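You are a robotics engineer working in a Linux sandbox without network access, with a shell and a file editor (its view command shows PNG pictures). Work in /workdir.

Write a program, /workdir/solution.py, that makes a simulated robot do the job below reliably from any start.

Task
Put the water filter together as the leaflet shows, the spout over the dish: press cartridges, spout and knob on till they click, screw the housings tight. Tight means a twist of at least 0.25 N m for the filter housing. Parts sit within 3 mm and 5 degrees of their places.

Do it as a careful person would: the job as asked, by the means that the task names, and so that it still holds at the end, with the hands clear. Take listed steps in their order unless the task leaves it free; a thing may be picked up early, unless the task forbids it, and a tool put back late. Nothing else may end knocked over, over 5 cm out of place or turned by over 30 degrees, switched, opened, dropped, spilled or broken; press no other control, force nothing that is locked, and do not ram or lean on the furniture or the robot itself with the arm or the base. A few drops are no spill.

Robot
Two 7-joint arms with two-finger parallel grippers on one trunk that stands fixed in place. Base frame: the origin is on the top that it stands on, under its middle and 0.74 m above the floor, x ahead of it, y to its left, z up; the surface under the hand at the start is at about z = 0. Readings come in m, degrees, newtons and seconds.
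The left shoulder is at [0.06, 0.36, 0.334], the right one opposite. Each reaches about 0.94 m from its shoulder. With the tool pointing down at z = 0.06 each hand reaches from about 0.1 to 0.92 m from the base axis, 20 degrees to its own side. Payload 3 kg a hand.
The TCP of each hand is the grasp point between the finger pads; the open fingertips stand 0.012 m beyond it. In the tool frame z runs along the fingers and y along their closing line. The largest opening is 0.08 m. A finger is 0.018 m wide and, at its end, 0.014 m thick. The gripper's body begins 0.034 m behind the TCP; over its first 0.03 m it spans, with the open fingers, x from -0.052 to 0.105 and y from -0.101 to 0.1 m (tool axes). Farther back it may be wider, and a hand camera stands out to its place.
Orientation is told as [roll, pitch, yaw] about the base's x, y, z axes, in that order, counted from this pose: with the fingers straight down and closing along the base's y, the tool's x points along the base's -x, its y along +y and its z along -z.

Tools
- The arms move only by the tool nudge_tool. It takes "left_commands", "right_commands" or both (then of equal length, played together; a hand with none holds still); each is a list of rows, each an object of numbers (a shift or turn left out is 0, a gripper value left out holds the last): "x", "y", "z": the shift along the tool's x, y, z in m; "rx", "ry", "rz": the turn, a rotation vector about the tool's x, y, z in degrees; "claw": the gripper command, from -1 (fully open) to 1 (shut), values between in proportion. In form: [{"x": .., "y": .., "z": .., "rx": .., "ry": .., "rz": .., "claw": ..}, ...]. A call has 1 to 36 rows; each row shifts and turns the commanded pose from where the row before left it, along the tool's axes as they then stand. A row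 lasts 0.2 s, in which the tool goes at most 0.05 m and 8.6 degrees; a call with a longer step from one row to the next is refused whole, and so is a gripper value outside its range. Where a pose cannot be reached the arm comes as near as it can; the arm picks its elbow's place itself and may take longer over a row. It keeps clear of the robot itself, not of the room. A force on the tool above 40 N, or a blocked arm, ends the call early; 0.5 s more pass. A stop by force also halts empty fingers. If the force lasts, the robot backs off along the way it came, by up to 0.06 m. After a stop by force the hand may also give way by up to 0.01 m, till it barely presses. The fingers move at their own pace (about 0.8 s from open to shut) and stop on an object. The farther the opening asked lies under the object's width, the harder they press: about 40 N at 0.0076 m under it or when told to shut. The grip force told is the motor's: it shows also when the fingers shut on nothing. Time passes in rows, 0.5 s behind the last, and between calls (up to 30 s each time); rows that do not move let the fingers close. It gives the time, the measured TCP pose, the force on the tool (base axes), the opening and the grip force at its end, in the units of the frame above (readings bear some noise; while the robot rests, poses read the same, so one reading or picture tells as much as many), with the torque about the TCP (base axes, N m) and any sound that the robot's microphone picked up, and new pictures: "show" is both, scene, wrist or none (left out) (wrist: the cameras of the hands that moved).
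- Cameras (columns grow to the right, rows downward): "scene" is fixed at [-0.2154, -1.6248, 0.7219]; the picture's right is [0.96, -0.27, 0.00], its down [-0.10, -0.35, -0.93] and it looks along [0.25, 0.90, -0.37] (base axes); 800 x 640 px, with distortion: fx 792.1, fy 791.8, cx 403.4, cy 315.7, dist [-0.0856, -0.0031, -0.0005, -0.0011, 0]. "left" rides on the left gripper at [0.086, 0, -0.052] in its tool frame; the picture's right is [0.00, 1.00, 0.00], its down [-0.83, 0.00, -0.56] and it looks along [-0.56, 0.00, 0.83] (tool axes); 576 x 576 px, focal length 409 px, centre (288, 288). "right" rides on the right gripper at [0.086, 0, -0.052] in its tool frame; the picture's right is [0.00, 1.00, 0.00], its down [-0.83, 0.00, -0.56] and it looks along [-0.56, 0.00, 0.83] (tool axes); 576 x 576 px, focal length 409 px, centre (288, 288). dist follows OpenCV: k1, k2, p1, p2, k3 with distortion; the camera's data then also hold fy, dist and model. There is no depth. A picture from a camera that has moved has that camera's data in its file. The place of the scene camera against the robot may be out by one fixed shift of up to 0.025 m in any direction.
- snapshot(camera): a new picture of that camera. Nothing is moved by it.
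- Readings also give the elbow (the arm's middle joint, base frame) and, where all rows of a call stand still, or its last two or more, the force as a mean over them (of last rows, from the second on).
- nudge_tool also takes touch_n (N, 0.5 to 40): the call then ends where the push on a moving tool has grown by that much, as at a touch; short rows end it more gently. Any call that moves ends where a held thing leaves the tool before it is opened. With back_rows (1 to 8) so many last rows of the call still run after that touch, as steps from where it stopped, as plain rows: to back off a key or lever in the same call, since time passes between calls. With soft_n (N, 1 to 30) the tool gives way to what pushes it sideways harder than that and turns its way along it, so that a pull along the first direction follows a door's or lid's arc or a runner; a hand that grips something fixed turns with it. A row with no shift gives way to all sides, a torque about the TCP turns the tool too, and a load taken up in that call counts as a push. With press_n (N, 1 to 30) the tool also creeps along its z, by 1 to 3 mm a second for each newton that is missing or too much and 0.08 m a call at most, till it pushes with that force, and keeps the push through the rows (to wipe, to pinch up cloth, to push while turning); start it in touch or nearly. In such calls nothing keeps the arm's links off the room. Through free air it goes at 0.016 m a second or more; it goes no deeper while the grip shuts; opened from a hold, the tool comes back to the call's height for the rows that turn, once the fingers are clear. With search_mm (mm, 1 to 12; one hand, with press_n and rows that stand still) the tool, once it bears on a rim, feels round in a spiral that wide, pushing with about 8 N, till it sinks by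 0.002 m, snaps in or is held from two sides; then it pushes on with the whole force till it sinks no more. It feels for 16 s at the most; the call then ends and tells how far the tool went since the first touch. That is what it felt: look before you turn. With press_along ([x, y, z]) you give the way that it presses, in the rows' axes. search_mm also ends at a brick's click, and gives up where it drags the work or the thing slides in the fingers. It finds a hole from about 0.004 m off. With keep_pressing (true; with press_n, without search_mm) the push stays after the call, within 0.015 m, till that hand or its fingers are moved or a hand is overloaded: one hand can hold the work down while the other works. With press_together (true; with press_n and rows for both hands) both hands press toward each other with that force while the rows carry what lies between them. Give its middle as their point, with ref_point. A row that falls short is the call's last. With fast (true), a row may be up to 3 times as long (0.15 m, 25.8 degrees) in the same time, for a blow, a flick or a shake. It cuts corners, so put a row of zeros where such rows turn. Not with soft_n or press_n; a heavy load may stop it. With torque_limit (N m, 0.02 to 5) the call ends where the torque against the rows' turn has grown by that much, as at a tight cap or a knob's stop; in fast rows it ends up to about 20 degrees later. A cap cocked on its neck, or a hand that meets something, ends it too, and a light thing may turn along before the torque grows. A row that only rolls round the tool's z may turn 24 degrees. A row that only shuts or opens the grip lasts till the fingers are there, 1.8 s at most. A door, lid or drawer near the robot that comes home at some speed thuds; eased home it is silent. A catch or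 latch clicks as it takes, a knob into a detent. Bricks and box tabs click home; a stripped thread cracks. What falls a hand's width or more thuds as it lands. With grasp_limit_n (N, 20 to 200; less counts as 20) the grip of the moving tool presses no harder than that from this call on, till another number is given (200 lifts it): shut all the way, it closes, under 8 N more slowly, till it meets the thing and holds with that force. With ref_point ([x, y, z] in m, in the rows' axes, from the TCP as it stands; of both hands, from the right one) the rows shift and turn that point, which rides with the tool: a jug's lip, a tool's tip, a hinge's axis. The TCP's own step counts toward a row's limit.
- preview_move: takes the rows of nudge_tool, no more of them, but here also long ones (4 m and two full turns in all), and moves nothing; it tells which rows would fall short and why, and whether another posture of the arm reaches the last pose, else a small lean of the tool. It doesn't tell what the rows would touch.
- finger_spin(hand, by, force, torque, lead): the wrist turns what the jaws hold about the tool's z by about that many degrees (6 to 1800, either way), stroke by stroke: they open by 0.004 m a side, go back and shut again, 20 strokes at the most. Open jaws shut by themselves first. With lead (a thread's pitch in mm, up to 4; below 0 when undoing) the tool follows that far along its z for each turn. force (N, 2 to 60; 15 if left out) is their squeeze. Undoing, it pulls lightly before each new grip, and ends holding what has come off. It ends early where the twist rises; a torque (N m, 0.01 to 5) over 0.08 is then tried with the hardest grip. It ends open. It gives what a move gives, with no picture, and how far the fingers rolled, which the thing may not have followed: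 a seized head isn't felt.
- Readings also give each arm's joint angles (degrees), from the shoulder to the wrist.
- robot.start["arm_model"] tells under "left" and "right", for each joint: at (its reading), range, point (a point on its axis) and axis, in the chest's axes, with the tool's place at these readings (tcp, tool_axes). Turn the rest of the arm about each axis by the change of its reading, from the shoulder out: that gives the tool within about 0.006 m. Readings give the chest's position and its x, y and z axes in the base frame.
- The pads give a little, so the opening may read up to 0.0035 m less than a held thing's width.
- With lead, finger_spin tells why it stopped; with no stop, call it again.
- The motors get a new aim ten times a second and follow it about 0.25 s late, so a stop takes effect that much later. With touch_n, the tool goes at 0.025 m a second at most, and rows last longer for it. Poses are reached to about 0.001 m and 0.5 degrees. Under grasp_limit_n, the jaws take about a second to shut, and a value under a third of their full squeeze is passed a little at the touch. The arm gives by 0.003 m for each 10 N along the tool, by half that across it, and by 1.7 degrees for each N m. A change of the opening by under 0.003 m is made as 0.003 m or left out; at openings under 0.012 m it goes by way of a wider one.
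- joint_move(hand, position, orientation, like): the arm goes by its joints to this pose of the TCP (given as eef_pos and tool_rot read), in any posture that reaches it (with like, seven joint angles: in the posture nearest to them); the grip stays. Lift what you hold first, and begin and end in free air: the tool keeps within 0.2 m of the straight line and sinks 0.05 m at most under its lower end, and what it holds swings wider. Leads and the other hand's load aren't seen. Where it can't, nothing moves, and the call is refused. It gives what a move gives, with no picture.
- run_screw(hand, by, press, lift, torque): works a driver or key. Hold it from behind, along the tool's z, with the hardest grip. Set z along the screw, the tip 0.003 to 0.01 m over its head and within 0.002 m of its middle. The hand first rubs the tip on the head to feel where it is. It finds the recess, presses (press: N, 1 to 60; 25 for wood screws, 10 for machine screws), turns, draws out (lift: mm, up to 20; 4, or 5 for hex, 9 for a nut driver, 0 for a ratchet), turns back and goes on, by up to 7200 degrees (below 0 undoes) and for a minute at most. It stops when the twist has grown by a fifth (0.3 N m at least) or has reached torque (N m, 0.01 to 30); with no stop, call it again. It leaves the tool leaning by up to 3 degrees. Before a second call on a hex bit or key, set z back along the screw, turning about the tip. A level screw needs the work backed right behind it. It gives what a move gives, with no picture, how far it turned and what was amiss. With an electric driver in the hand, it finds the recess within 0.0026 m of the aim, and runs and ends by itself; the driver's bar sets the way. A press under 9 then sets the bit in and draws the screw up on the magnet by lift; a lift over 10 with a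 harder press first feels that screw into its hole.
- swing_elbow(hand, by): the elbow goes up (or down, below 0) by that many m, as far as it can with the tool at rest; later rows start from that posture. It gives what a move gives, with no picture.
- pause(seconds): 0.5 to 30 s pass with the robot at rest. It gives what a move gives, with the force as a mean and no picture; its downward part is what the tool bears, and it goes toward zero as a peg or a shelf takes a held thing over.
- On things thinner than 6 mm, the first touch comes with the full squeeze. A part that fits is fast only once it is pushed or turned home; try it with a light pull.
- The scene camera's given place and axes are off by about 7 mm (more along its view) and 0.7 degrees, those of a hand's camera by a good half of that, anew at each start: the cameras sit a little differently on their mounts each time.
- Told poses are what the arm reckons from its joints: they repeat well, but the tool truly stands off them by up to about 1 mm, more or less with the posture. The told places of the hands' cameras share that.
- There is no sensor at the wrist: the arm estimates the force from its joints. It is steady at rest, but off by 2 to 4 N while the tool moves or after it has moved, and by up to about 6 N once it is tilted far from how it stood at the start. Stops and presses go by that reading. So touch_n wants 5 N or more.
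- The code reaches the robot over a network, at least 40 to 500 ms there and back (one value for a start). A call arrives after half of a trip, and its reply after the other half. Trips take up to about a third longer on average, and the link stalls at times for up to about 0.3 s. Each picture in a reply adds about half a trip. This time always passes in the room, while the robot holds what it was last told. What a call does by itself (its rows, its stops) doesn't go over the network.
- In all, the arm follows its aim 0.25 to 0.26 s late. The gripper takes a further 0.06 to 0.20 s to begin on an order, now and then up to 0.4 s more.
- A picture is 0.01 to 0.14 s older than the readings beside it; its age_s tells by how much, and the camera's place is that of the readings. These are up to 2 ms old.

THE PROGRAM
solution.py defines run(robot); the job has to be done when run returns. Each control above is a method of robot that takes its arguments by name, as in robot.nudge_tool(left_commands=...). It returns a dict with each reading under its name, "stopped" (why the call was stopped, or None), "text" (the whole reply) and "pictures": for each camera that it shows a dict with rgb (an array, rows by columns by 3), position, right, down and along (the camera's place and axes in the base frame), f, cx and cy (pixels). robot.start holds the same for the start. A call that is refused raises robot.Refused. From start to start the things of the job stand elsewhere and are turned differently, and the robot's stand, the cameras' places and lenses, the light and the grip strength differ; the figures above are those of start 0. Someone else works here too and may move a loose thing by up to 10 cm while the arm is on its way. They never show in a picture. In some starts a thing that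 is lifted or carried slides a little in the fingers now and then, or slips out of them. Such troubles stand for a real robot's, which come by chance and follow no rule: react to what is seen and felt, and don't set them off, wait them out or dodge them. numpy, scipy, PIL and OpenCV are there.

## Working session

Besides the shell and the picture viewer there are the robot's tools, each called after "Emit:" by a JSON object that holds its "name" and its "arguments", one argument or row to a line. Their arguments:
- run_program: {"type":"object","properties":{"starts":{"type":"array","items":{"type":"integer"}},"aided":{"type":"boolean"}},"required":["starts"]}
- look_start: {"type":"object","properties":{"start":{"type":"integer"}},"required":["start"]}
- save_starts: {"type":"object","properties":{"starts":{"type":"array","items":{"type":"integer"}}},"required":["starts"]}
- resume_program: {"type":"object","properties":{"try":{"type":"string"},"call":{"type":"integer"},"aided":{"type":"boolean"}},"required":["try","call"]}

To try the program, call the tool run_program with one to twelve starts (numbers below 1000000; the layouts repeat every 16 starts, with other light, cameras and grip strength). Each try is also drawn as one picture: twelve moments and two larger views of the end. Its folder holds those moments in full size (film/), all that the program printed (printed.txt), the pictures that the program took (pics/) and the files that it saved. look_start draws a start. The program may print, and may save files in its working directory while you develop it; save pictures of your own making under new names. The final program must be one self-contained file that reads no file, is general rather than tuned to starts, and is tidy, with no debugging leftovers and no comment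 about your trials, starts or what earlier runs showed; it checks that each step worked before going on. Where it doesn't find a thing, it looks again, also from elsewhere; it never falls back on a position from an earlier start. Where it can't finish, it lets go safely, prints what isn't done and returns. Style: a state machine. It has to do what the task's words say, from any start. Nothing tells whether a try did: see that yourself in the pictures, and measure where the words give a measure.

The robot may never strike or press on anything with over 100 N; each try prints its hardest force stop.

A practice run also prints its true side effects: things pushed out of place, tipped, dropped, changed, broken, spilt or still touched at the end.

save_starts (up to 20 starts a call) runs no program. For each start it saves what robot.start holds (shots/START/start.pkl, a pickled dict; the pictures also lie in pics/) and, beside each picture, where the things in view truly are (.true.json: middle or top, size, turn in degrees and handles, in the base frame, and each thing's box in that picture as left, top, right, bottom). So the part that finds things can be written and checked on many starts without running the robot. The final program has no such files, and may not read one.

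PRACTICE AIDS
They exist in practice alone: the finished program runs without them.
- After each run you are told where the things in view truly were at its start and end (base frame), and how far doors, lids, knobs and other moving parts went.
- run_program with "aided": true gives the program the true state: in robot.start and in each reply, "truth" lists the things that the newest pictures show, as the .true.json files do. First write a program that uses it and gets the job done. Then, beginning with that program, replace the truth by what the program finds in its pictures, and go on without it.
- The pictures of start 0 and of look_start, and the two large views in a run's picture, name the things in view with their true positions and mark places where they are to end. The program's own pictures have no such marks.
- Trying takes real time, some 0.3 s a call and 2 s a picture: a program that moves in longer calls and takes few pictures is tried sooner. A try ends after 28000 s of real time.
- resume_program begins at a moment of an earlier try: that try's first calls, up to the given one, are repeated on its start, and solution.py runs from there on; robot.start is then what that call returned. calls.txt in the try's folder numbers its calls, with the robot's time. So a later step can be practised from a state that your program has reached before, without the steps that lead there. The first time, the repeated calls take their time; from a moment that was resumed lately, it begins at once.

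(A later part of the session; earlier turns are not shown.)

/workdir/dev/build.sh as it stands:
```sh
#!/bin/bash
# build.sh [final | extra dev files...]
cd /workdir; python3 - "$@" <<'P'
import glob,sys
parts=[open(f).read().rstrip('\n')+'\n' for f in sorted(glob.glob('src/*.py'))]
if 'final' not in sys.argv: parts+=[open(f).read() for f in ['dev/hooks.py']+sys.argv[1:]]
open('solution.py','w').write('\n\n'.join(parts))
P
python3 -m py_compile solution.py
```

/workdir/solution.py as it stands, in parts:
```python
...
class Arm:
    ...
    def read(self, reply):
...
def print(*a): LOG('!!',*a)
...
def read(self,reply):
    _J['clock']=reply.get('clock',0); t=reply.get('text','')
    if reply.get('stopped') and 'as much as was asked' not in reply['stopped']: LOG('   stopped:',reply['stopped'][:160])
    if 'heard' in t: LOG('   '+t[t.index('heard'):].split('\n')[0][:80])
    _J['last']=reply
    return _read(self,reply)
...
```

Emit:
{"name": "run_program", "arguments": {
  "starts": [271,272,273,274,275,276,277,278,279,280,281,282],
  "aided": true
}}

```text
start 271: the program ran to its end; ended at 1507 s after 616 calls; force stops 1, the hardest at 40 N; side effects: none; picture: runs/065_start271/film.png
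truly, at the start (base frame, m): seal ring middle [0.3, -0.075, 0.004], turned -16.0 degrees; seal ring middle [0.217, 0.167, 0.004], turned 130.0 degrees; seal ring middle [0.238, -0.329, 0.004], turned -137.0 degrees; drip dish middle [0.33, -0.47, 0.01], turned 25.0 degrees; sediment cartridge middle [0.299, 0.055, 0.017], turned -76.0 degrees; filter housing middle [0.304, 0.282, 0.028], turned -177.0 degrees; carbon cartridge middle [0.545, 0.37, 0.017], turned -66.0 degrees; mineral cartridge middle [0.162, 0.028, 0.017], turned -88.0 degrees; filter housing middle [0.428, 0.283, 0.028], turned 120.0 degrees; spout middle [0.313, -0.147, 0.015], turned -95.0 degrees; tap knob middle [0.504, -0.132, 0.013], turned 19.0 degrees; leaflet middle [0.655, -0.027, 0.133], turned -87.0 degrees; spout rest middle [0.4, -0.35, 0.014], turned -90.0 degrees
truly, at the end (base frame, m): seal ring middle [0.418, -0.015, 0.034], turned -19.0 degrees; seal ring middle [0.418, 0.071, 0.034], turned 131.0 degrees; seal ring middle [0.419, -0.099, 0.034], turned -137.0 degrees; drip dish middle [0.389, -0.173, 0.032], turned -6.0 degrees; filter housing middle [0.418, -0.015, 0.087], turned -154.0 degrees; filter housing middle [0.418, -0.1, 0.087], turned -120.0 degrees; filter housing middle [0.418, 0.07, 0.087], turned 67.0 degrees; spout middle [0.421, -0.172, 0.105], turned -90.0 degrees; tap knob middle [0.43, -0.228, 0.043], turned 152.0 degrees
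setbacks 1 open 0

start 272: the program ran to its end; ended at 1666 s after 649 calls; force stops 0; side effects: none; picture: runs/065_start272/film.png
truly, at the start (base frame, m): seal ring middle [0.191, -0.5, 0.004], turned -36.0 degrees; seal ring middle [0.212, -0.297, 0.004], turned -8.0 degrees; drip dish middle [0.302, -0.499, 0.01], turned -41.0 degrees; sediment cartridge middle [0.461, 0.128, 0.017], turned -101.0 degrees; filter housing middle [0.082, 0.22, 0.028], turned -9.0 degrees; carbon cartridge middle [0.325, 0.126, 0.017], turned 12.0 degrees; filter housing middle [0.142, 0.055, 0.028], turned -158.0 degrees; filter housing middle [0.504, 0.273, 0.028], turned -45.0 degrees; spout middle [0.419, -0.09, 0.075], turned -102.0 degrees; tap knob middle [0.267, -0.135, 0.013], turned 117.0 degrees; leaflet middle [0.619, -0.11, 0.133], turned -90.0 degrees; spout rest middle [0.35, -0.4, 0.014], turned -90.0 degrees
truly, at the end (base frame, m): seal ring middle [0.369, -0.065, 0.034], turned 158.0 degrees; seal ring middle [0.368, 0.021, 0.034], turned -26.0 degrees; seal ring middle [0.368, -0.15, 0.034], turned 37.0 degrees; drip dish middle [0.34, -0.222, 0.032], turned -69.0 degrees; filter housing middle [0.368, -0.15, 0.087], turned 174.0 degrees; filter housing middle [0.368, 0.02, 0.087], turned 119.0 degrees; filter housing middle [0.368, -0.065, 0.087], turned -151.0 degrees; spout middle [0.371, -0.222, 0.105], turned -90.0 degrees; tap knob middle [0.38, -0.278, 0.043], turned -105.0 degrees; tea basket middle [0.25, 0.8, 0.031], turned -90.0 degrees
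setbacks 3 open 0

start 273: the program ran to its end; ended at 1421 s after 625 calls; force stops 0; side effects: none; picture: runs/065_start273/film.png
truly, at the start (base frame, m): seal ring middle [0.292, 0.124, 0.004], turned 83.0 degrees; sediment cartridge middle [0.362, 0.441, 0.017], turned -44.0 degrees; filter housing middle [0.54, 0.433, 0.028], turned 37.0 degrees; carbon cartridge middle [0.532, 0.186, 0.017], turned 49.0 degrees; filter housing middle [0.231, 0.337, 0.028], turned -122.0 degrees; mineral cartridge middle [0.513, 0.118, 0.017], turned -173.0 degrees; filter housing middle [0.407, 0.317, 0.028], turned 147.0 degrees; spout middle [0.441, -0.259, 0.016], turned 103.0 degrees; tap knob middle [0.274, 0.018, 0.013], turned 118.0 degrees; leaflet middle [0.669, 0.04, 0.133], turned -90.0 degrees
truly, at the end (base frame, m): seal ring middle [0.418, 0.085, 0.034], turned 88.0 degrees; seal ring middle [0.418, 0.17, 0.034], turned -5.0 degrees; seal ring middle [0.418, -0.001, 0.034], turned -33.0 degrees; drip dish middle [0.388, -0.073, 0.032], turned -76.0 degrees; filter housing middle [0.418, 0.0, 0.087], turned -137.0 degrees; filter housing middle [0.418, 0.085, 0.087], turned 172.0 degrees; filter housing middle [0.418, 0.17, 0.087], turned -47.0 degrees; spout middle [0.421, -0.072, 0.105], turned -89.0 degrees; tap knob middle [0.43, -0.128, 0.043], turned 119.0 degrees
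setbacks 3 open 0

start 274: the program ran to its end; ended at 1443 s after 607 calls; force stops 0; side effects: none; picture: runs/065_start274/film.png
truly, at the start (base frame, m): seal ring middle [0.295, 0.059, 0.004], turned -179.0 degrees; seal ring middle [0.285, -0.042, 0.004], turned 69.0 degrees; drip dish middle [0.227, -0.223, 0.01], turned 39.0 degrees; sediment cartridge middle [0.393, 0.419, 0.017], turned -68.0 degrees; filter housing middle [0.344, 0.264, 0.028], turned 43.0 degrees; carbon cartridge middle [0.492, 0.195, 0.017], turned 86.0 degrees; mineral cartridge middle [0.499, 0.04, 0.017], turned 158.0 degrees; filter housing middle [0.596, 0.344, 0.028], turned 89.0 degrees; spout middle [0.36, -0.396, 0.009], turned 144.0 degrees; tap knob middle [0.594, -0.237, 0.013], turned -81.0 degrees; leaflet middle [0.659, 0.042, 0.133], turned -88.0 degrees; spout rest middle [0.406, -0.293, 0.014], turned -91.0 degrees
truly, at the end (base frame, m): seal ring middle [0.418, 0.084, 0.034], turned -178.0 degrees; seal ring middle [0.418, 0.17, 0.034], turned -177.0 degrees; seal ring middle [0.418, 0.0, 0.034], turned 68.0 degrees; drip dish middle [0.389, -0.071, 0.032], turned 56.0 degrees; filter housing middle [0.418, 0.0, 0.087], turned -121.0 degrees; filter housing middle [0.418, 0.085, 0.087], turned -120.0 degrees; filter housing middle [0.418, 0.17, 0.087], turned 169.0 degrees; spout middle [0.421, -0.072, 0.105], turned -90.0 degrees; tap knob middle [0.43, -0.128, 0.043], turned -21.0 degrees
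setbacks 1 open 0

start 275: the program ran to its end; ended at 1388 s after 602 calls; force stops 0; side effects: none; picture: runs/065_start275/film.png
truly, at the start (base frame, m): seal ring middle [0.505, -0.182, 0.004], turned 110.0 degrees; seal ring middle [0.128, 0.105, 0.004], turned -111.0 degrees; seal ring middle [0.181, -0.097, 0.004], turned -127.0 degrees; drip dish middle [0.297, -0.396, 0.01], turned -145.0 degrees; sediment cartridge middle [0.161, -0.001, 0.017], turned -155.0 degrees; filter housing middle [0.34, 0.287, 0.028], turned 91.0 degrees; carbon cartridge middle [0.299, 0.125, 0.017], turned -32.0 degrees; filter housing middle [0.439, 0.203, 0.028], turned -131.0 degrees; mineral cartridge middle [0.31, -0.03, 0.017], turned -127.0 degrees; filter housing middle [0.217, 0.304, 0.028], turned 61.0 degrees; spout middle [0.301, -0.184, 0.009], turned 98.0 degrees; tap knob middle [0.103, -0.225, 0.013], turned -44.0 degrees; leaflet middle [0.674, -0.083, 0.133], turned -91.0 degrees; spout rest middle [0.4, -0.35, 0.014], turned -90.0 degrees
truly, at the end (base frame, m): seal ring middle [0.419, -0.1, 0.034], turned 112.0 degrees; seal ring middle [0.418, 0.069, 0.034], turned -113.0 degrees; seal ring middle [0.418, -0.015, 0.034], turned -125.0 degrees; drip dish middle [0.389, -0.172, 0.032], turned 156.0 degrees; filter housing middle [0.418, -0.015, 0.087], turned -151.0 degrees; filter housing middle [0.418, 0.07, 0.087], turned 164.0 degrees; filter housing middle [0.418, -0.1, 0.087], turned -149.0 degrees; spout middle [0.421, -0.172, 0.105], turned -90.0 degrees; tap knob middle [0.43, -0.228, 0.043], turned -135.0 degrees; tea basket middle [0.3, 0.85, 0.031], turned -90.0 degrees
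setbacks 3 open 0

start 276: the program ran to its end; ended at 1467 s after 638 calls; force stops 1, the hardest at 40 N; side effects: none; picture: runs/065_start276/film.png
truly, at the start (base frame, m): seal ring middle [0.455, 0.068, 0.004], turned 106.0 degrees; seal ring middle [0.185, 0.001, 0.004], turned -14.0 degrees; seal ring middle [0.076, -0.098, 0.004], turned -83.0 degrees; drip dish middle [0.197, -0.262, 0.01], turned -144.0 degrees; sediment cartridge middle [0.054, 0.145, 0.017], turned 159.0 degrees; filter housing middle [0.508, 0.282, 0.028], turned -11.0 degrees; carbon cartridge middle [0.368, 0.273, 0.017], turned 86.0 degrees; filter housing middle [0.242, 0.378, 0.028], turned -42.0 degrees; mineral cartridge middle [0.215, 0.109, 0.017], turned -15.0 degrees; filter housing middle [0.254, 0.257, 0.028], turned 151.0 degrees; spout middle [0.071, -0.201, 0.009], turned -19.0 degrees; tap knob middle [0.259, -0.061, 0.013], turned 118.0 degrees; leaflet middle [0.621, -0.026, 0.133], turned -88.0 degrees; spout rest middle [0.35, -0.3, 0.014], turned -90.0 degrees
truly, at the end (base frame, m): seal ring middle [0.368, 0.036, 0.034], turned 117.0 degrees; seal ring middle [0.368, -0.05, 0.034], turned -16.0 degrees; seal ring middle [0.368, 0.121, 0.034], turned -87.0 degrees; drip dish middle [0.34, -0.122, 0.032], turned 96.0 degrees; filter housing middle [0.368, 0.12, 0.087], turned 171.0 degrees; filter housing middle [0.368, -0.05, 0.087], turned -164.0 degrees; filter housing middle [0.368, 0.035, 0.087], turned -120.0 degrees; spout middle [0.371, -0.122, 0.105], turned -91.0 degrees; tap knob middle [0.38, -0.178, 0.043], turned -107.0 degrees
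setbacks 2 open 0

start 277: the program ran to its end; ended at 1662 s after 699 calls; force stops 0; side effects: none; picture: runs/065_start277/film.png
truly, at the start (base frame, m): seal ring middle [0.498, 0.157, 0.004], turned -51.0 degrees; seal ring middle [0.294, 0.161, 0.004], turned -117.0 degrees; seal ring middle [0.175, 0.141, 0.004], turned -146.0 degrees; drip dish middle [0.137, -0.074, 0.01], turned -70.0 degrees; sediment cartridge middle [0.28, 0.314, 0.017], turned -104.0 degrees; filter housing middle [0.599, 0.479, 0.028], turned -50.0 degrees; carbon cartridge middle [0.375, 0.545, 0.017], turned -100.0 degrees; filter housing middle [0.214, 0.435, 0.028], turned 31.0 degrees; mineral cartridge middle [0.19, 0.315, 0.017], turned -125.0 degrees; filter housing middle [0.489, 0.37, 0.028], turned 6.0 degrees; spout middle [0.231, -0.092, 0.009], turned -104.0 degrees; tap knob middle [0.523, 0.042, 0.013], turned 17.0 degrees; leaflet middle [0.669, 0.14, 0.133], turned -90.0 degrees; spout rest middle [0.4, -0.15, 0.014], turned -90.0 degrees
truly, at the end (base frame, m): seal ring middle [0.418, 0.185, 0.034], turned -49.0 degrees; seal ring middle [0.419, 0.101, 0.034], turned -115.0 degrees; seal ring middle [0.419, 0.27, 0.034], turned -146.0 degrees; drip dish middle [0.389, 0.029, 0.032], turned -52.0 degrees; filter housing middle [0.418, 0.185, 0.087], turned -173.0 degrees; filter housing middle [0.418, 0.1, 0.087], turned -118.0 degrees; filter housing middle [0.418, 0.27, 0.087], turned -136.0 degrees; spout middle [0.421, 0.028, 0.105], turned -89.0 degrees; tap knob middle [0.43, -0.028, 0.043], turned 18.0 degrees
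setbacks 3 open 0

start 278: the program ran to its end; ended at 1491 s after 561 calls; force stops 0; side effects: none; picture: runs/065_start278/film.png
truly, at the start (base frame, m): seal ring middle [0.323, -0.049, 0.004], turned 76.0 degrees; seal ring middle [0.514, 0.056, 0.004], turned -74.0 degrees; seal ring middle [0.313, -0.148, 0.004], turned -108.0 degrees; sediment cartridge middle [0.282, 0.064, 0.017], turned 86.0 degrees; filter housing middle [0.155, 0.123, 0.027], turned 84.0 degrees; carbon cartridge middle [0.307, 0.316, 0.017], turned -10.0 degrees; filter housing middle [0.145, 0.221, 0.028], turned 31.0 degrees; mineral cartridge middle [0.365, 0.203, 0.017], turned 17.0 degrees; filter housing middle [0.514, 0.202, 0.028], turned -5.0 degrees; spout middle [0.52, -0.15, 0.009], turned 99.0 degrees; tap knob middle [0.333, -0.26, 0.013], turned 35.0 degrees; leaflet middle [0.669, -0.06, 0.133], turned -90.0 degrees; spout rest middle [0.4, -0.35, 0.014], turned -90.0 degrees
truly, at the end (base frame, m): seal ring middle [0.418, -0.015, 0.034], turned 74.0 degrees; seal ring middle [0.417, 0.07, 0.034], turned -69.0 degrees; seal ring middle [0.418, -0.1, 0.034], turned -110.0 degrees; drip dish middle [0.389, -0.172, 0.032], turned 60.0 degrees; filter housing middle [0.418, -0.015, 0.087], turned 77.0 degrees; filter housing middle [0.418, -0.1, 0.087], turned 18.0 degrees; filter housing middle [0.418, 0.07, 0.087], turned -171.0 degrees; spout middle [0.421, -0.172, 0.105], turned -90.0 degrees; tap knob middle [0.43, -0.228, 0.043], turned 138.0 degrees
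setbacks 1 open 0

start 279: the program ran to its end; ended at 1740 s after 661 calls; force stops 0; side effects: none; picture: runs/065_start279/film.png
truly, at the start (base frame, m): seal ring middle [0.508, -0.093, 0.004], turned 140.0 degrees; seal ring middle [0.257, -0.168, 0.004], turned -98.0 degrees; seal ring middle [0.189, -0.264, 0.004], turned 82.0 degrees; drip dish middle [0.27, -0.415, 0.01], turned -18.0 degrees; sediment cartridge middle [0.34, 0.233, 0.017], turned -30.0 degrees; filter housing middle [0.309, 0.042, 0.028], turned -111.0 degrees; carbon cartridge middle [0.408, 0.355, 0.017], turned -97.0 degrees; filter housing middle [0.279, 0.385, 0.028], turned -48.0 degrees; mineral cartridge middle [0.194, 0.213, 0.017], turned -155.0 degrees; filter housing middle [0.466, 0.187, 0.028], turned 145.0 degrees; spout middle [0.464, -0.286, 0.014], turned 108.0 degrees; tap knob middle [0.33, -0.118, 0.013], turned -88.0 degrees; leaflet middle [0.677, 0.007, 0.133], turned -90.0 degrees; spout rest middle [0.4, -0.35, 0.014], turned -90.0 degrees
truly, at the end (base frame, m): seal ring middle [0.418, -0.1, 0.034], turned 147.0 degrees; seal ring middle [0.417, -0.015, 0.034], turned -96.0 degrees; seal ring middle [0.418, 0.07, 0.034], turned 86.0 degrees; drip dish middle [0.389, -0.172, 0.032], turned -60.0 degrees; filter housing middle [0.418, -0.015, 0.087], turned -175.0 degrees; filter housing middle [0.418, -0.1, 0.087], turned -169.0 degrees; filter housing middle [0.418, 0.07, 0.087], turned 114.0 degrees; spout middle [0.421, -0.172, 0.105], turned -89.0 degrees; tap knob middle [0.43, -0.228, 0.043], turned 48.0 degrees; tea basket middle [0.3, 0.85, 0.031], turned -90.0 degrees
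setbacks 3 open 0

start 280: the program ran to its end; ended at 1753 s after 734 calls; force stops 0; side effects: none; picture: runs/065_start280/film.png
truly, at the start (base frame, m): seal ring middle [0.5, -0.196, 0.004], turned 17.0 degrees; seal ring middle [0.232, -0.12, 0.004], turned 38.0 degrees; sediment cartridge middle [0.494, -0.039, 0.017], turned 100.0 degrees; filter housing middle [0.272, 0.125, 0.028], turned 32.0 degrees; carbon cartridge middle [0.484, 0.073, 0.017], turned 11.0 degrees; filter housing middle [0.439, 0.143, 0.028], turned 10.0 degrees; mineral cartridge middle [0.119, 0.143, 0.017], turned 24.0 degrees; filter housing middle [0.409, 0.256, 0.028], turned -81.0 degrees; spout middle [0.392, -0.521, 0.009], turned -150.0 degrees; tap knob middle [0.318, 0.003, 0.013], turned -37.0 degrees; leaflet middle [0.666, -0.103, 0.133], turned -89.0 degrees; spout rest middle [0.325, -0.426, 0.014], turned -114.0 degrees
truly, at the end (base frame, m): seal ring middle [0.418, -0.15, 0.034], turned 16.0 degrees; seal ring middle [0.418, -0.065, 0.034], turned 36.0 degrees; seal ring middle [0.418, 0.019, 0.034], turned 1.0 degrees; drip dish middle [0.389, -0.221, 0.032], turned 56.0 degrees; filter housing middle [0.418, 0.02, 0.087], turned -169.0 degrees; filter housing middle [0.418, -0.065, 0.087], turned -87.0 degrees; filter housing middle [0.418, -0.15, 0.087], turned 168.0 degrees; spout middle [0.421, -0.222, 0.105], turned -90.0 degrees; tap knob middle [0.43, -0.278, 0.043], turned 98.0 degrees
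setbacks 7 open 0

start 281: the program ran to its end; ended at 1452 s after 593 calls; force stops 1, the hardest at 40 N; side effects: none; picture: runs/065_start281/film.png
truly, at the start (base frame, m): seal ring middle [0.5, 0.154, 0.004], turned 32.0 degrees; seal ring middle [0.498, -0.078, 0.004], turned 168.0 degrees; drip dish middle [0.302, -0.37, 0.01], turned -4.0 degrees; sediment cartridge middle [0.282, 0.008, 0.017], turned -120.0 degrees; filter housing middle [0.361, 0.161, 0.028], turned -171.0 degrees; filter housing middle [0.498, 0.305, 0.028], turned 169.0 degrees; mineral cartridge middle [0.167, 0.103, 0.017], turned 147.0 degrees; filter housing middle [0.189, 0.255, 0.028], turned -108.0 degrees; spout middle [0.512, -0.007, 0.014], turned 77.0 degrees; tap knob middle [0.44, -0.448, 0.013], turned 105.0 degrees; leaflet middle [0.669, -0.06, 0.133], turned -90.0 degrees
truly, at the end (base frame, m): seal ring middle [0.418, 0.069, 0.034], turned 26.0 degrees; seal ring middle [0.419, -0.015, 0.034], turned 159.0 degrees; seal ring middle [0.419, -0.1, 0.034], turned -166.0 degrees; drip dish middle [0.39, -0.173, 0.032], turned -109.0 degrees; filter housing middle [0.418, 0.07, 0.087], turned 117.0 degrees; filter housing middle [0.418, -0.015, 0.087], turned -121.0 degrees; filter housing middle [0.418, -0.1, 0.087], turned 111.0 degrees; spout middle [0.421, -0.172, 0.105], turned -90.0 degrees; tap knob middle [0.43, -0.228, 0.043], turned -134.0 degrees
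setbacks 1 open 0

start 282: the program ran to its end; ended at 1624 s after 645 calls; force stops 0; side effects: none; picture: runs/065_start282/film.png
truly, at the start (base frame, m): seal ring middle [0.198, 0.112, 0.004], turned -96.0 degrees; seal ring middle [0.128, -0.118, 0.004], turned -31.0 degrees; seal ring middle [0.202, 0.021, 0.004], turned 180.0 degrees; drip dish middle [0.496, -0.134, 0.01], turned 124.0 degrees; sediment cartridge middle [0.201, 0.349, 0.017], turned -107.0 degrees; filter housing middle [0.256, 0.212, 0.028], turned 7.0 degrees; carbon cartridge middle [0.337, 0.308, 0.017], turned -100.0 degrees; filter housing middle [0.517, 0.233, 0.028], turned 94.0 degrees; mineral cartridge middle [0.303, 0.064, 0.017], turned -55.0 degrees; filter housing middle [0.097, 0.181, 0.028], turned 5.0 degrees; spout middle [0.219, -0.106, 0.009], turned 49.0 degrees; tap knob middle [0.508, 0.025, 0.013], turned 164.0 degrees; leaflet middle [0.669, -0.005, 0.133], turned -91.0 degrees; spout rest middle [0.4, -0.25, 0.014], turned -90.0 degrees
truly, at the end (base frame, m): seal ring middle [0.419, 0.085, 0.034], turned -95.0 degrees; seal ring middle [0.418, 0.17, 0.034], turned -15.0 degrees; seal ring middle [0.419, 0.0, 0.034], turned 180.0 degrees; drip dish middle [0.388, -0.072, 0.032], turned 154.0 degrees; filter housing middle [0.418, 0.0, 0.087], turned 118.0 degrees; filter housing middle [0.418, 0.17, 0.087], turned 107.0 degrees; filter housing middle [0.418, 0.085, 0.087], turned -162.0 degrees; spout middle [0.421, -0.072, 0.105], turned -89.0 degrees; tap knob middle [0.43, -0.128, 0.043], turned 148.0 degrees
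setbacks 1 open 0
```

```bash
cd /workdir; grep -h '!!' runs/065*/log.txt | sed 's/row [0-9]* ([a-z]* hand)//' | cut -c1-110 | sort | uniq -c | sort -rn; grep -B4 -A3 '!!' runs/065_start280/log.txt | cut -c1-140 | head -90
```

```text
     10 !! Setback: stopped in : the held thing left the tool; the commanded pose is now the measured one
      4 !! Setback: it found no way there; nothing moved
      3 !! Setback: the seal ring isn't on its seat
      2 !! hop off 7.0
      2 !! Setback: the way is out of reach
      2 !! Setback: the fingers met something
      1 !! hop off 9.0
      1 !! hop off 6.0
      1 !! hop off 11.0
      1 !! Setback: the spout isn't where it was put
      1 !! Setback: the spout isn't where it was
      1 !! Setback: the spout isn't in the fingers
      1 !! Setback: the seal ring isn't where it was
      1 !! Setback: the place isn't free
      1 !! Setback: the knob isn't where it was
      1 !! Setback: the housing isn't where it was put
      1 !! Setback: the housing isn't where it was
   v22 fit seal  d(0.4 0.4 0.1) rot[1 0 0] sup 0.98 truth-fit (-0.1 0.9 0.1)
   v22 fit base d(-0.6 -1.0 -0.6) rot[0 0 0] sup 0.81 
   feel off (-0.4 0.4 -0.2)
   v23 check d(-0.3 -1.4 5.0) turn 8 sup 0.97 truth-fit (-0.7 0.5 -0.0)
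!! Setback: the seal ring isn't on its seat
PLAN 176s tamp left seal ring at [ 0.419 -0.15   0.039]
   feel off (-0.3 -0.3 0.3)
   v24 check d(-0.2 -1.3 -0.0) turn 0 sup 0.96 truth-fit (-0.8 0.4 -0.0)
--
PLAN 469s right black cartridge at [ 0.191 -0.06   0.017] grip z69 tilt 48 -> up
   v45 appro d(1.4 -0.5 -0.0) turn 0 sup 1.00 truth-fit (-0.4 -0.5 -0.1)
   width 0.0333
   stopped: stopped in row 24 (right hand): the held thing left the tool; the commanded pose is now the measured one
!! Setback: stopped in row 24 (right hand): the held thing left the tool; the commanded pose is now the measured one
   (v46 in carry)
RECOVER
   feel off (-0.5 0.7 -0.1)
--
   v57 appro d(0.6 -0.3 0.0) turn 0 sup 0.65 truth-fit (-1.6 -1.0 -0.0)
   width 0.0285
   stopped: stopped in row 27 (right hand): the held thing left the tool; the commanded pose is now the measured one
   heard: thud
!! Setback: stopped in row 27 (right hand): the held thing left the tool; the commanded pose is now the measured one
   (v58 in carry)
RECOVER
   feel off (0.1 0.0 0.7)
--
   screwed (1100, 0.5) (924.0, True) h -0.7 ['fingers rolled: 924.0']
   v80 seatfit check housi d(0.5 -0.6 -0.4) turn 0.3 s 0.87
PLAN 1136s left housing at [0.442 0.261 0.029] grip z82 tilt 60 -> up
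   v81 appro d(-9.8 -2.7 -0.0) turn 4 sup 0.19 truth-fit (-5.5 0.3 -1.4)
!! Setback: the housing isn't where it was
   (v82 in approach)
LOOK_AGAIN
PLAN 1188s left housing at [0.426 0.26  0.026] grip z82 tilt 60 -> up
--
   screwed (1100, 0.5) (902.0, True) h 2.6 ['fingers rolled: 902.0']
   v92 seatfit check housi d(-0.2 -0.5 -1.1) turn 0.4 s 0.93
PLAN 1341s left dish at [ 0.11  -0.245  0.01 ] grip z27 tilt 58 -> up
   preview 1 of 25 left hand would fall short: row 24, 25 (row 24: the arm would meet the robot's body; short by 0.003 m and 0.0 degrees; an
!! Setback: the way is out of reach
   (v93 in approach)
RECOVER
   feel off (0.1 0.5 0.0)
--
   width 0.0543
   v95 fit dish d(-3.8 -0.4 0.3) rot[ 0 -1  0] sup 0.39 truth-fit (-0.7 1.5 4.6)
   v95 fit dish d(-2.6 -0.1 1.8) rot[0 1 0] sup 0.54 truth-fit (-0.5 -6.4 4.4)
   stopped: stopped in row 3 (right hand): the held thing left the tool; the commanded pose is now the measured one
!! Setback: stopped in row 3 (right hand): the held thing left the tool; the commanded pose is now the measured one
   (v96 in set_down)
RECOVER
   feel off (-0.1 -0.2 0.3)
--
   v101 appro d(-0.1 -1.4 -0.0) turn 0 sup 0.85 truth-fit (-1.1 0.3 0.0)
   width 0.0543
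   stopped: stopped in row 18 (left hand): the held thing left the tool; the commanded pose is now the measured one
   heard: thud
!! Setback: stopped in row 18 (left hand): the held thing left the tool; the commanded pose is now the measured one
   (v102 in carry)
RECOVER
   feel off (0.0 0.0 0.0)
```

```bash
cd /workdir && cat src/10_geometry.py src/20_kinematics.py; sed -n 1,60p src/30_solids.py
```

```text
# ---------------------------------------------------------------------------
# Poses: 4 x 4 matrices in the base frame; leading axes hold whole batches.
# ---------------------------------------------------------------------------
UP = np.array([0.0, 0.0, 1.0])
TOOL_DOWN = np.diag([-1.0, 1.0, -1.0, 1.0])


def shift(x=0.0, y=0.0, z=0.0):
    offset = np.stack(np.broadcast_arrays(x, y, z), -1)
    pose = np.tile(np.eye(4), offset.shape[:-1] + (1, 1))
    pose[..., :3, 3] = offset
    return pose


def spin(axis, angle):
    """A turn about the x, y or z axis (0, 1, 2), in radians."""
    angle = np.asarray(angle, float)
    i, j = (axis + 1) % 3, (axis + 2) % 3
    pose = np.tile(np.eye(4), angle.shape + (1, 1))
    pose[..., i, i] = pose[..., j, j] = np.cos(angle)
    pose[..., j, i] = np.sin(angle)
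    pose[..., i, j] = -np.sin(angle)
    return pose


def turn(axis, degrees):
    return spin(axis, np.radians(degrees))


def make_pose(place, rotation):
    pose = shift(*np.moveaxis(np.asarray(place, float), -1, 0))
    pose[..., :3, :3] = rotation
    return pose


def small_motion(six):
    """The pose that shifts by the first three numbers and turns by the last three."""
    return make_pose(six[:3], Rotation.from_rotvec(six[3:]).as_matrix())


def invert(pose):
    back = np.swapaxes(pose[..., :3, :3], -1, -2)
    return make_pose(-(back @ pose[..., :3, 3:])[..., 0], back)


def carry(pose, points):
    return points @ np.swapaxes(pose[..., :3, :3], -1, -2) + pose[..., None, :3, 3]


def moved(pose, offset):
    return shift(*np.moveaxis(np.asarray(offset, float), -1, 0)) @ pose


def origin(pose):
    return pose[..., :3, 3]


def length(vector):
    return np.sqrt((vector * vector).sum(-1))


def unit(vector):
    return vector / np.maximum(length(vector), 1e-12)[..., None]


def wrap(angle):
    return (angle + np.pi) % (2 * np.pi) - np.pi


def turn_between(start, end):
    """The rotation vector from one pose to the other, in the axes of the first."""
    change = np.swapaxes(start[..., :3, :3], -1, -2) @ end[..., :3, :3]
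    return Rotation.from_matrix(change.reshape(-1, 3, 3)).as_rotvec().reshape(change.shape[:-1])


def differ(first, second, distance, degrees):
    return (length(origin(first) - origin(second)) > distance
            or np.degrees(length(turn_between(first, second))) > degrees)


def line(start, end, step=0.03, degrees=7.0):
    """Evenly spaced poses on the straight way, without the start."""
    rotation, offset = turn_between(start, end), origin(end) - origin(start)
    count = max(1, math.ceil(length(offset) / step), math.ceil(np.degrees(length(rotation)) / degrees))
    share = np.arange(1, count + 1)[:, None] / count
    return make_pose(origin(start) + share * offset,
                     start[:3, :3] @ Rotation.from_rotvec(share * rotation).as_matrix())


def polyline(corners, step=0.03, degrees=7.0):
    return np.concatenate([line(a, b, step, degrees) for a, b in zip(corners, corners[1:])])


def grid(*axes):
    """Every combination of the given values, as one flat array for each axis."""
    return [a.ravel() for a in np.meshgrid(*axes, indexing="ij")]
# ---------------------------------------------------------------------------
# Kinematics of one arm.
# ---------------------------------------------------------------------------
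class Chain:
    """Forward and inverse kinematics. Postures are seven joint angles in radians."""

    LINKS = [shift(a) @ turn(0, twist) @ shift(z=d) for a, d, twist in (
        (0, 0, 0), (0, 0, -90), (0, 0.316, 90), (0.0825, 0, 90), (-0.0825, 0.384, -90), (0, 0, 90), (0.088, 0, 90))]
    TOOL = shift(z=0.207) @ turn(2, 180)
    ZERO = np.radians([0, 0, 0, 0, 0, 180, 0])

    def __init__(self, model, chest):
        self.shoulder = np.array(model["point"][0]) + chest
        side = np.sign(model["axis"][0][2])
        self.sign = np.array([side, 1, side, -1, side, -1, side])
        ends = self.posture(np.array(model["range"]).T)
        self.low, self.high = ends.min(0), ends.max(0)

    def posture(self, readings):
        return np.radians(readings) * self.sign + self.ZERO

    def readings(self, posture):
        return np.degrees((posture - self.ZERO) * self.sign)

    def frames(self, posture):
        """The poses of the seven links and of the tool."""
        joints = spin(2, posture)
        frames = [shift(*self.shoulder)]
        for i, link in enumerate(self.LINKS):
            frames.append(frames[-1] @ link @ joints[..., i, :, :])
        return np.stack(frames[1:] + [frames[-1] @ self.TOOL], -3)

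    def tool(self, posture):
        return self.frames(posture)[..., -1, :, :]

    def slack(self, posture):
        """How far the joint that is nearest to its end stands from it, in degrees."""
        gap = np.minimum(posture - self.low, self.high - posture).min(-1)
        return np.degrees(np.nan_to_num(gap, nan=-1.0))

    def strain(self, posture):
        """Small for relaxed postures, infinite for those out of range."""
        share = (2 * posture - self.low - self.high) / (self.high - self.low)
        strain = (share ** 2 * [1, 0.3, 2, 0.2, 1, 0.2, 0.3]).sum(-1)
        strain += 50 * (np.maximum(np.abs(share) - 0.8, 0) ** 2).sum(-1)
        strain += 20 * np.maximum(posture[..., 3] + 0.9, 0) ** 2 + 5 * np.maximum(np.abs(posture[..., 4]) - 1.6, 0) ** 2
        return np.where((self.slack(posture) > 3) & (posture[..., 3] < -0.6), strain, np.inf)

    def solve(self, pose, samples=40):
        """Postures that reach the pose, for evenly spaced angles of the last joint (nan where none)."""
        last = np.linspace(self.low[6], self.high[6], samples + 2)[1:-1]
        wrist = (pose @ invert(self.TOOL))[..., None, :, :] @ spin(2, -last) @ invert(self.LINKS[6])
        reach = np.einsum("...ji,...j->...i", wrist[..., :3, :3], self.shoulder - origin(wrist))
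        upper, fore = complex(-0.0825, -0.316), complex(-0.0825, 0.384)
        with np.errstate(invalid="ignore"):
            cosine = (abs(upper) ** 2 + abs(fore) ** 2 - length(reach) ** 2) / (2 * abs(upper * fore))
            elbow = wrap(np.angle(upper / fore) + np.arccos(cosine))
            span = upper * np.exp(-1j * elbow) - fore
            roll = np.arcsin(reach[..., 2] / span.real)
        postures = []
        for fifth in (roll, wrap(np.pi - roll)):
            sixth = np.arctan2(span.imag, span.real * np.cos(fifth)) - np.arctan2(reach[..., 1], reach[..., 0])
            lower = (self.LINKS[3] @ spin(2, elbow) @ self.LINKS[4] @ spin(2, fifth) @ self.LINKS[5] @ spin(2, sixth))
            ball = wrist[..., :3, :3] @ np.swapaxes(lower[..., :3, :3], -1, -2)
            for way in (1, -1):
                postures.append(np.stack(np.broadcast_arrays(
                    np.arctan2(way * ball[..., 1, 2], way * ball[..., 0, 2]),
                    way * np.arccos(np.clip(ball[..., 2, 2], -1, 1)),
                    np.arctan2(way * ball[..., 2, 1], -way * ball[..., 2, 0]),
                    elbow, fifth, sixth % (2 * np.pi), last), -1))
        return np.concatenate(postures, -2)

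    def follow(self, posture, poses):
        """The postures along a row of poses when the joints move as little as they can (nan where they fail)."""
        trail = []
        for goal in np.moveaxis(poses, -3, 0):
            for _ in range(4):
                frames = self.frames(posture)
                tool, axes = frames[..., -1, :, :], frames[..., :7, :3, 2]
                twist = np.cross(tool[..., :3, :3], goal[..., :3, :3], axis=-2).sum(-1) / 2
                error = np.concatenate([origin(goal) - origin(tool), twist], -1)
                levers = origin(tool)[..., None, :] - origin(frames)[..., :7, :]
                effect = np.concatenate([np.cross(axes, levers), axes], -1)
                square = np.swapaxes(effect, -1, -2) @ effect + 1e-5 * np.eye(6)
                posture = posture + np.clip((effect @ np.linalg.solve(square, error[..., None]))[..., 0], -0.4, 0.4)
                if not (length(error) > 0.02).any():
                    break
            trail.append(np.where(length(error)[..., None] < 0.03, posture, np.nan))
        return np.stack(trail, -2)
# ---------------------------------------------------------------------------
# Convex solids: what the hands keep clear of and what hides things in pictures.
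# ---------------------------------------------------------------------------
class Solid:
    def __init__(self, corners, planes=None):
        self.corners = np.asarray(corners, float)
        if planes is None:
            planes = np.unique(ConvexHull(self.corners).equations.round(7), axis=0)
        self.planes = planes
        self.low, self.high = self.corners.min(0), self.corners.max(0)

    def placed(self, pose):
        return Solid(carry(pose, self.corners), self.planes @ invert(pose))

    def distance(self, points):
        """Never more than the true distance; below zero inside."""
        return (points @ self.planes[:, :3].T + self.planes[:, 3]).max(-1)

    def hides(self, eye, points, slack=0.003):
        rays = points - eye
        rate = rays @ self.planes[:, :3].T
        crossing = -(self.planes[:, :3] @ eye + self.planes[:, 3]) / np.where(np.abs(rate) < 1e-12, 1e-12, rate)
        enters = np.where(rate < 0, crossing, 0).max(1)
        leaves = np.where(rate >= 0, crossing, np.inf).min(1)
        return (enters < leaves) & (enters < 1 - slack / length(rays))


def circle(x, y, z, radius, count=24):
    angle = np.arange(count) * 2 * np.pi / count
    return np.stack([x + radius * np.cos(angle), y + radius * np.sin(angle), np.full(count, float(z))], -1)


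def box(xs, ys, zs):
    return Solid(list(itertools.product(xs, ys, zs)))


def post(x, y, bottom, top, radius, sides=16):
    return Solid(np.vstack([circle(x, y, z, radius, sides) for z in (bottom, top)]))


def rod(start, end, radius):
    along = unit(np.subtract(end, start))
    across = unit(np.cross(along, [0.1, 1.0, 0.0]))
    section = circle(0, 0, 0, radius, 8) @ np.array([across, np.cross(along, across), along])
    return Solid(np.vstack([section + start, section + end]))


def clearance(solids, balls, limit=0.03):
    """The gap between the solids and each ball (x, y, z, radius), as far as it is under the limit."""
    flat = balls.reshape(-1, 4)
    gaps = np.full(len(flat), limit)
    lows, highs = (flat[:, :3] - flat[:, 3:] - limit).T.copy(), (flat[:, :3] + flat[:, 3:] + limit).T.copy()
    least, most = np.nanmin(lows, 1, initial=np.inf), np.nanmax(highs, 1, initial=-np.inf)
    for solid in solids:
        if (least > solid.high).any() or (most < solid.low).any():
            continue
        near = np.flatnonzero((lows[2] < solid.high[2]) & (lows[1] < solid.high[1]) & (highs[1] > solid.low[1]))
        near = near[(lows[0, near] < solid.high[0]) & (highs[0, near] > solid.low[0])]
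        gaps[near] = np.minimum(gaps[near], solid.distance(flat[near, :3]) - flat[near, 3])
    return gaps.reshape(balls.shape[:-1])
```

```bash
cd /workdir && sed -n 1,137p src/45_shapes.py; sed -n 186,220p src/45_shapes.py; bash dev/build.sh final; python3 - <<'E'
import ast,re,collections
s=open('/workdir/solution.py').read(); t=ast.parse(s)
names=collections.Counter(re.findall(r'[A-Za-z_][A-Za-z_0-9]*',s))
defs=[n.name for n in ast.walk(t) if isinstance(n,(ast.FunctionDef,ast.ClassDef))]
defs+=[x.id for n in t.body if isinstance(n,ast.Assign) for tg in n.targets for x in ast.walk(tg) if isinstance(x,ast.Name)]
defs+=[a.asname or a.name for n in t.body if isinstance(n,(ast.Import,ast.ImportFrom)) for a in n.names]
print('unused',[d for d in defs if names[d]==1])
attrs=set(n.attr for n in ast.walk(t) if isinstance(n,ast.Attribute) and isinstance(n.ctx,ast.Store))
loads=set(n.attr for n in ast.walk(t) if isinstance(n,ast.Attribute) and isinstance(n.ctx,ast.Load))
print('attrs never read',attrs-loads)
for f in ast.walk(t):
    if isinstance(f,ast.FunctionDef):
        st={n.id for n in ast.walk(f) if isinstance(n,ast.Name) and isinstance(n.ctx,ast.Store)}|{a.arg for a in f.args.args}
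        ld={n.id for n in ast.walk(f) if isinstance(n,ast.Name) and isinstance(n.ctx,ast.Load)}
        u=st-ld-{'_','self'}
        if u: print(f.name,u)
E
```

```text
# ---------------------------------------------------------------------------
# The things on the table. A part's frame lies in the middle of the end that
# goes down when it is fitted, with z up along its axis.
# ---------------------------------------------------------------------------
DECK, NECK_TOP = 0.030, 0.0525
NECKS = [(0.008, y) for y in (0.140, 0.055, -0.030)]
LABELS = [(-0.041, y) for _, y in NECKS]
RECESS, SPOUT_POST, KNOB_POST = (-0.021, -0.102), (0.034, -0.102), (0.020, -0.158)
UPRIGHT = np.eye(4)
COLOURS = {"red": (1, -0.5, -0.5), "green": (-0.5, 1, -0.5), "blue": (-1, 0, 1), "wood": (1, 0, -1)}
MIXES = {**COLOURS, "white": GREY, "black": tuple(-share for share in GREY), "busy": GREY}


def rectangle(x, y, z, half_x, half_y):
    return [(x + i * half_x, y + j * half_y, z) for i, j in ((-1, -1), (1, -1), (1, 1), (-1, 1))]


def chamfered(radius, height, foot, head):
    """The profile of a cylinder whose rims are cut back by so much."""
    return [(0, 0), (radius - foot, 0), (radius, foot), (radius, height - head), (radius - head, height), (0, height)]


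class Shape:
    """What a thing looks like: its colour cue, its solids and the ways it can lie (pose, headings)."""

    def __init__(self, name, cue, solids, lies):
        self.name, self.cue, self.solids, self.lies = name, cue, solids, lies
        self.mix, self.signed, self.shiny = MIXES[cue], cue not in ("busy", "white"), False
        self.contrast, self.tolerance = 6 if cue in ("white", "black", "busy") else 10, 0.0006
        corners = np.vstack([solid.corners for solid in solids])
        self.middle = (corners.min(0) + corners.max(0)) / 2

    def creases(self, eye):
        """The lines in view that lie within the outline."""
        return []


class Fixture(Shape):
    """A shape whose outline is a fixed set of lines."""

    def __init__(self, name, cue, solids, headings, lines, inside, outside):
        super().__init__(name, cue, solids, [(UPRIGHT, headings)])
        self.signed, self.lines = False, joined(lines)
        self.inside, self.outside = joined(inside)[0], joined(outside)[0]

    def probes(self, lie):
        """Points that bear the shape's cue, and points round it that don't."""
        return self.inside, self.outside

    def outline(self, eye):
        return self.lines


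class Round(Shape):
    """A turned shape.

    Its profile runs in (radius, z) from the inside of its foot outward, up and inward.
    Seams are circles that show on its flank; plate is the radius of one on its top.
    """

    def __init__(self, name, cue, profile, rolls=True, seams=(), plate=None):
        self.profile, self.seams, self.plate = np.array(profile, float), seams, plate
        self.radius, self.height = self.profile.max(0).tolist()
        self.flipped = shift(z=self.height) @ turn(0, 180)
        self.lying = shift(z=self.radius) @ turn(1, 90) @ shift(z=-self.height / 2)
        super().__init__(name, cue, [post(0, 0, 0, self.height, self.radius)],
                         [(UPRIGHT, [0])] + [(self.lying, range(0, 180, 10))] * rolls)
        size = min(self.radius, self.height / 2)
        spread = circle(0, 0, 0, self.radius - size, 1 if size == self.radius else 24)
        levels = np.linspace(size, self.height - size, 1 + math.ceil((self.height - 2 * size) / size * 1.5))
        self.balls = np.array([(x, y, z, size) for x, y, _ in spread for z in levels])

    def leaning(self, degrees):
        """The pose in which it leans by that much on one of its rims."""
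        pose = turn(1, degrees)
        return moved(pose, -carry(pose, self.solids[0].corners)[:, 2].min() * UP)

    def probes(self, lie):
        if lie is self.lying:
            inside = [trace(rectangle(0, 0, self.radius, self.height / 2 - 0.004, self.radius * share), 0.008)
                      for share in (0.2, 0.75)]
            outside = [trace(rectangle(0, 0, self.radius, self.height / 2 + 0.009, self.radius + 0.007), 0.008)]
        elif lie is self.flipped or self.profile[0, 0] > 0:
            inside = [trace(circle(0, 0, self.height, self.radius - 0.0025), 0.006)]
            outside = [trace(circle(0, 0, self.height, self.radius + step), 0.01) for step in (-0.013, 0.008)]
        else:
            inside = [trace(circle(0, 0, z, self.radius * share), 0.008)
                      for z, share in ((self.height, 0.3), (self.height, 0.75), (self.height / 2, 0.6))]
            outside = [trace(circle(0, 0, self.height, self.radius + 0.008), 0.008)]
        return joined(inside)[0], joined(outside)[0]

    @cached_property
    def outward(self):
        return circle(0, 0, 0, 1, max(24, round(1600 * self.radius)))

    def outline(self, eye):
        """The rims and flanks that part the faces turned to the eye from the others."""
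        out, lines = self.outward, []
        radii, heights = self.profile.T
        facing = ((out @ eye - radii[:-1, None]) * np.diff(heights)[:, None]
                  - ((eye[2] - heights[:-1]) * np.diff(radii))[:, None]) > 0
        for i in range(int(radii[0] == 0), len(facing)):
            if not (self.plate and eye[2] > self.height and heights[i] == self.height):
                way = facing[i - 1].astype(int) - facing[i]
                rim, along = out * radii[i] + UP * heights[i], np.cross(UP, out) * way[:, None]
                lines.append((rim[way != 0], along[way != 0]))
            if heights[i + 1] - heights[i] > 0.004 and np.hypot(*eye[:2]) > radii[i] * 1.05:
                for side in (1, -1):
                    angle = math.atan2(eye[1], eye[0]) + side * math.acos(radii[i] / np.hypot(*eye[:2]))
                    ends = [(radii[i] * math.cos(angle), radii[i] * math.sin(angle), z) for z in heights[i:i + 2]]
                    lines.append(trace(ends[::-side], 0.003, closed=False))
        return joined(lines)

    def creases(self, eye):
        out = self.outward
        front = out[out @ eye > self.radius]
        lines = [(front * radius + UP * z, np.cross(UP, front)) for radius, z in self.seams
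                 if 0.003 < z < self.height - 0.003 or (eye[2] - z) * (z - self.height / 2) > 0]
        if self.plate and eye[2] > self.height:
            lines += [(out * self.plate + UP * self.height, np.cross(UP, out))] * 2
        return lines


class Grille(Round):
    """The dish with its slots, which run along x."""

    def __init__(self, dish):
        super().__init__(dish.name, dish.cue, dish.profile, plate=dish.plate)
        end = circle(0, 0, self.height, 0.00125, 12)[np.arange(-3, 4)]
        self.slots = [np.vstack([end + (half, 0, 0), (end + (half, 0, 0)) * [-1, -1, 1]]) + (0, 0.0058 * row, 0)
                      for row, half in enumerate((0.0101, 0.0153, 0.0179, 0.0187, 0.0179, 0.0153, 0.0101), -3)]
        self.marks = [trace(slot, 0.003) for slot in self.slots]

    def creases(self, eye):
        return super().creases(eye) + self.marks


    + [trace(rectangle(*label, DECK, 0.0097, 0.025), 0.006) for label in LABELS]
    + [trace(circle(*neck, NECK_TOP, 0.020, 72), 0.005) for neck in NECKS],
    [trace(rectangle(0, 0, DECK, 0.05, 0.177), 0.03)], [trace(rectangle(0, 0, DECK, 0.07, 0.2), 0.03)])
DECK_TOP = box((-0.054, 0.054), (-0.181, 0.181), (DECK - 0.001, DECK))
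DECK_MARKS = [post(*RECESS, 0.022, DECK, 0.031)] + [
    box((x - 0.011, x + 0.011), (y - 0.026, y + 0.026), (DECK - 0.001, DECK)) for x, y in LABELS]
RULES = ([trace(on_leaflet((-0.202, up), (0.202, up)), 0.012, False) for up in (0.001, 0.010, 0.097, 0.185)]
         + [trace(on_leaflet((y, 0.010), (y, 0.185)), 0.012, False)
            for y in (-0.21, -0.202, -0.0675, 0.0675, 0.202, 0.21)])
LEAFLET = Fixture(
    "leaflet", "busy", [Solid([(x, y, z) for y in (-0.21, 0.21) for x, z in ((0, 0), (0.153, 0.265), (0.193, 0))])],
    range(-45, 46, 1), RULES, RULES + [trace(on_leaflet((-0.19, 0.045), (0.19, 0.045)), 0.012, False)],
    [trace([(-0.014, -0.21, 0), (-0.014, 0.21, 0)], 0.012, False)]
    + [trace(on_leaflet((y, 0), (y, 0.15)), 0.012, False) for y in (-0.225, 0.225)])
REST = Fixture(
    "spout rest", "wood",
    [box((-0.045, 0.045), (-0.035, 0.035), (0, 0.01)), box((-0.022, 0.022), (-0.006, 0.006), (0, 0.028))],
    range(0, 180, 6), [trace(rectangle(0, 0, 0.009, 0.045, 0.035), 0.005)],
    [trace(rectangle(0, 0, 0.01, 0.04, 0.03), 0.01)], [trace(rectangle(0, 0, 0.01, 0.051, 0.041), 0.01)])

RING = Round("seal ring", "red", [(0.0249, 0), (0.0293, 0), (0.0293, 0.008), (0.0249, 0.008), (0.0249, 0)], rolls=False)
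CARTRIDGES = [Round(f"{colour} cartridge", colour, chamfered(0.0171, 0.085, 0.0008, 0.0006),
                    seams=[(0.0167, 0.0004), (0.0167, 0.0847)]) for colour in ("white", "black", "green")]
HOUSING = Round("housing", "blue", chamfered(0.0282, 0.098, 0.0001, 0.0022), seams=[(0.028, 0.016), (0.028, 0.09)])
DISH = Round("dish", "busy", chamfered(0.028, 0.02, 0.001, 0.001), plate=0.025)
DISH.lies.append((DISH.flipped, [0]))  # Of its plain underside, only the rim stands out.
GRILLE = Grille(DISH)
KNOB = Round("knob", "blue", chamfered(0.0145, 0.026, 0.0002, 0.002))
SPOUT = Spout()
unused ['choose', 'approach', 'grasp', 'align', 'set_down', 'release', 'check', 'review', 'look_again', 'recover']
attrs never read set()
creases {'eye'}
probes {'lie'}
outline {'eye'}
push {'routed'}
```

```bash
cd /workdir && bash dev/build.sh final && cp solution.py keep/solution_066.py && cp -r src keep/src_066 && awk 'length>120' solution.py | wc -l
```

```text
0
```

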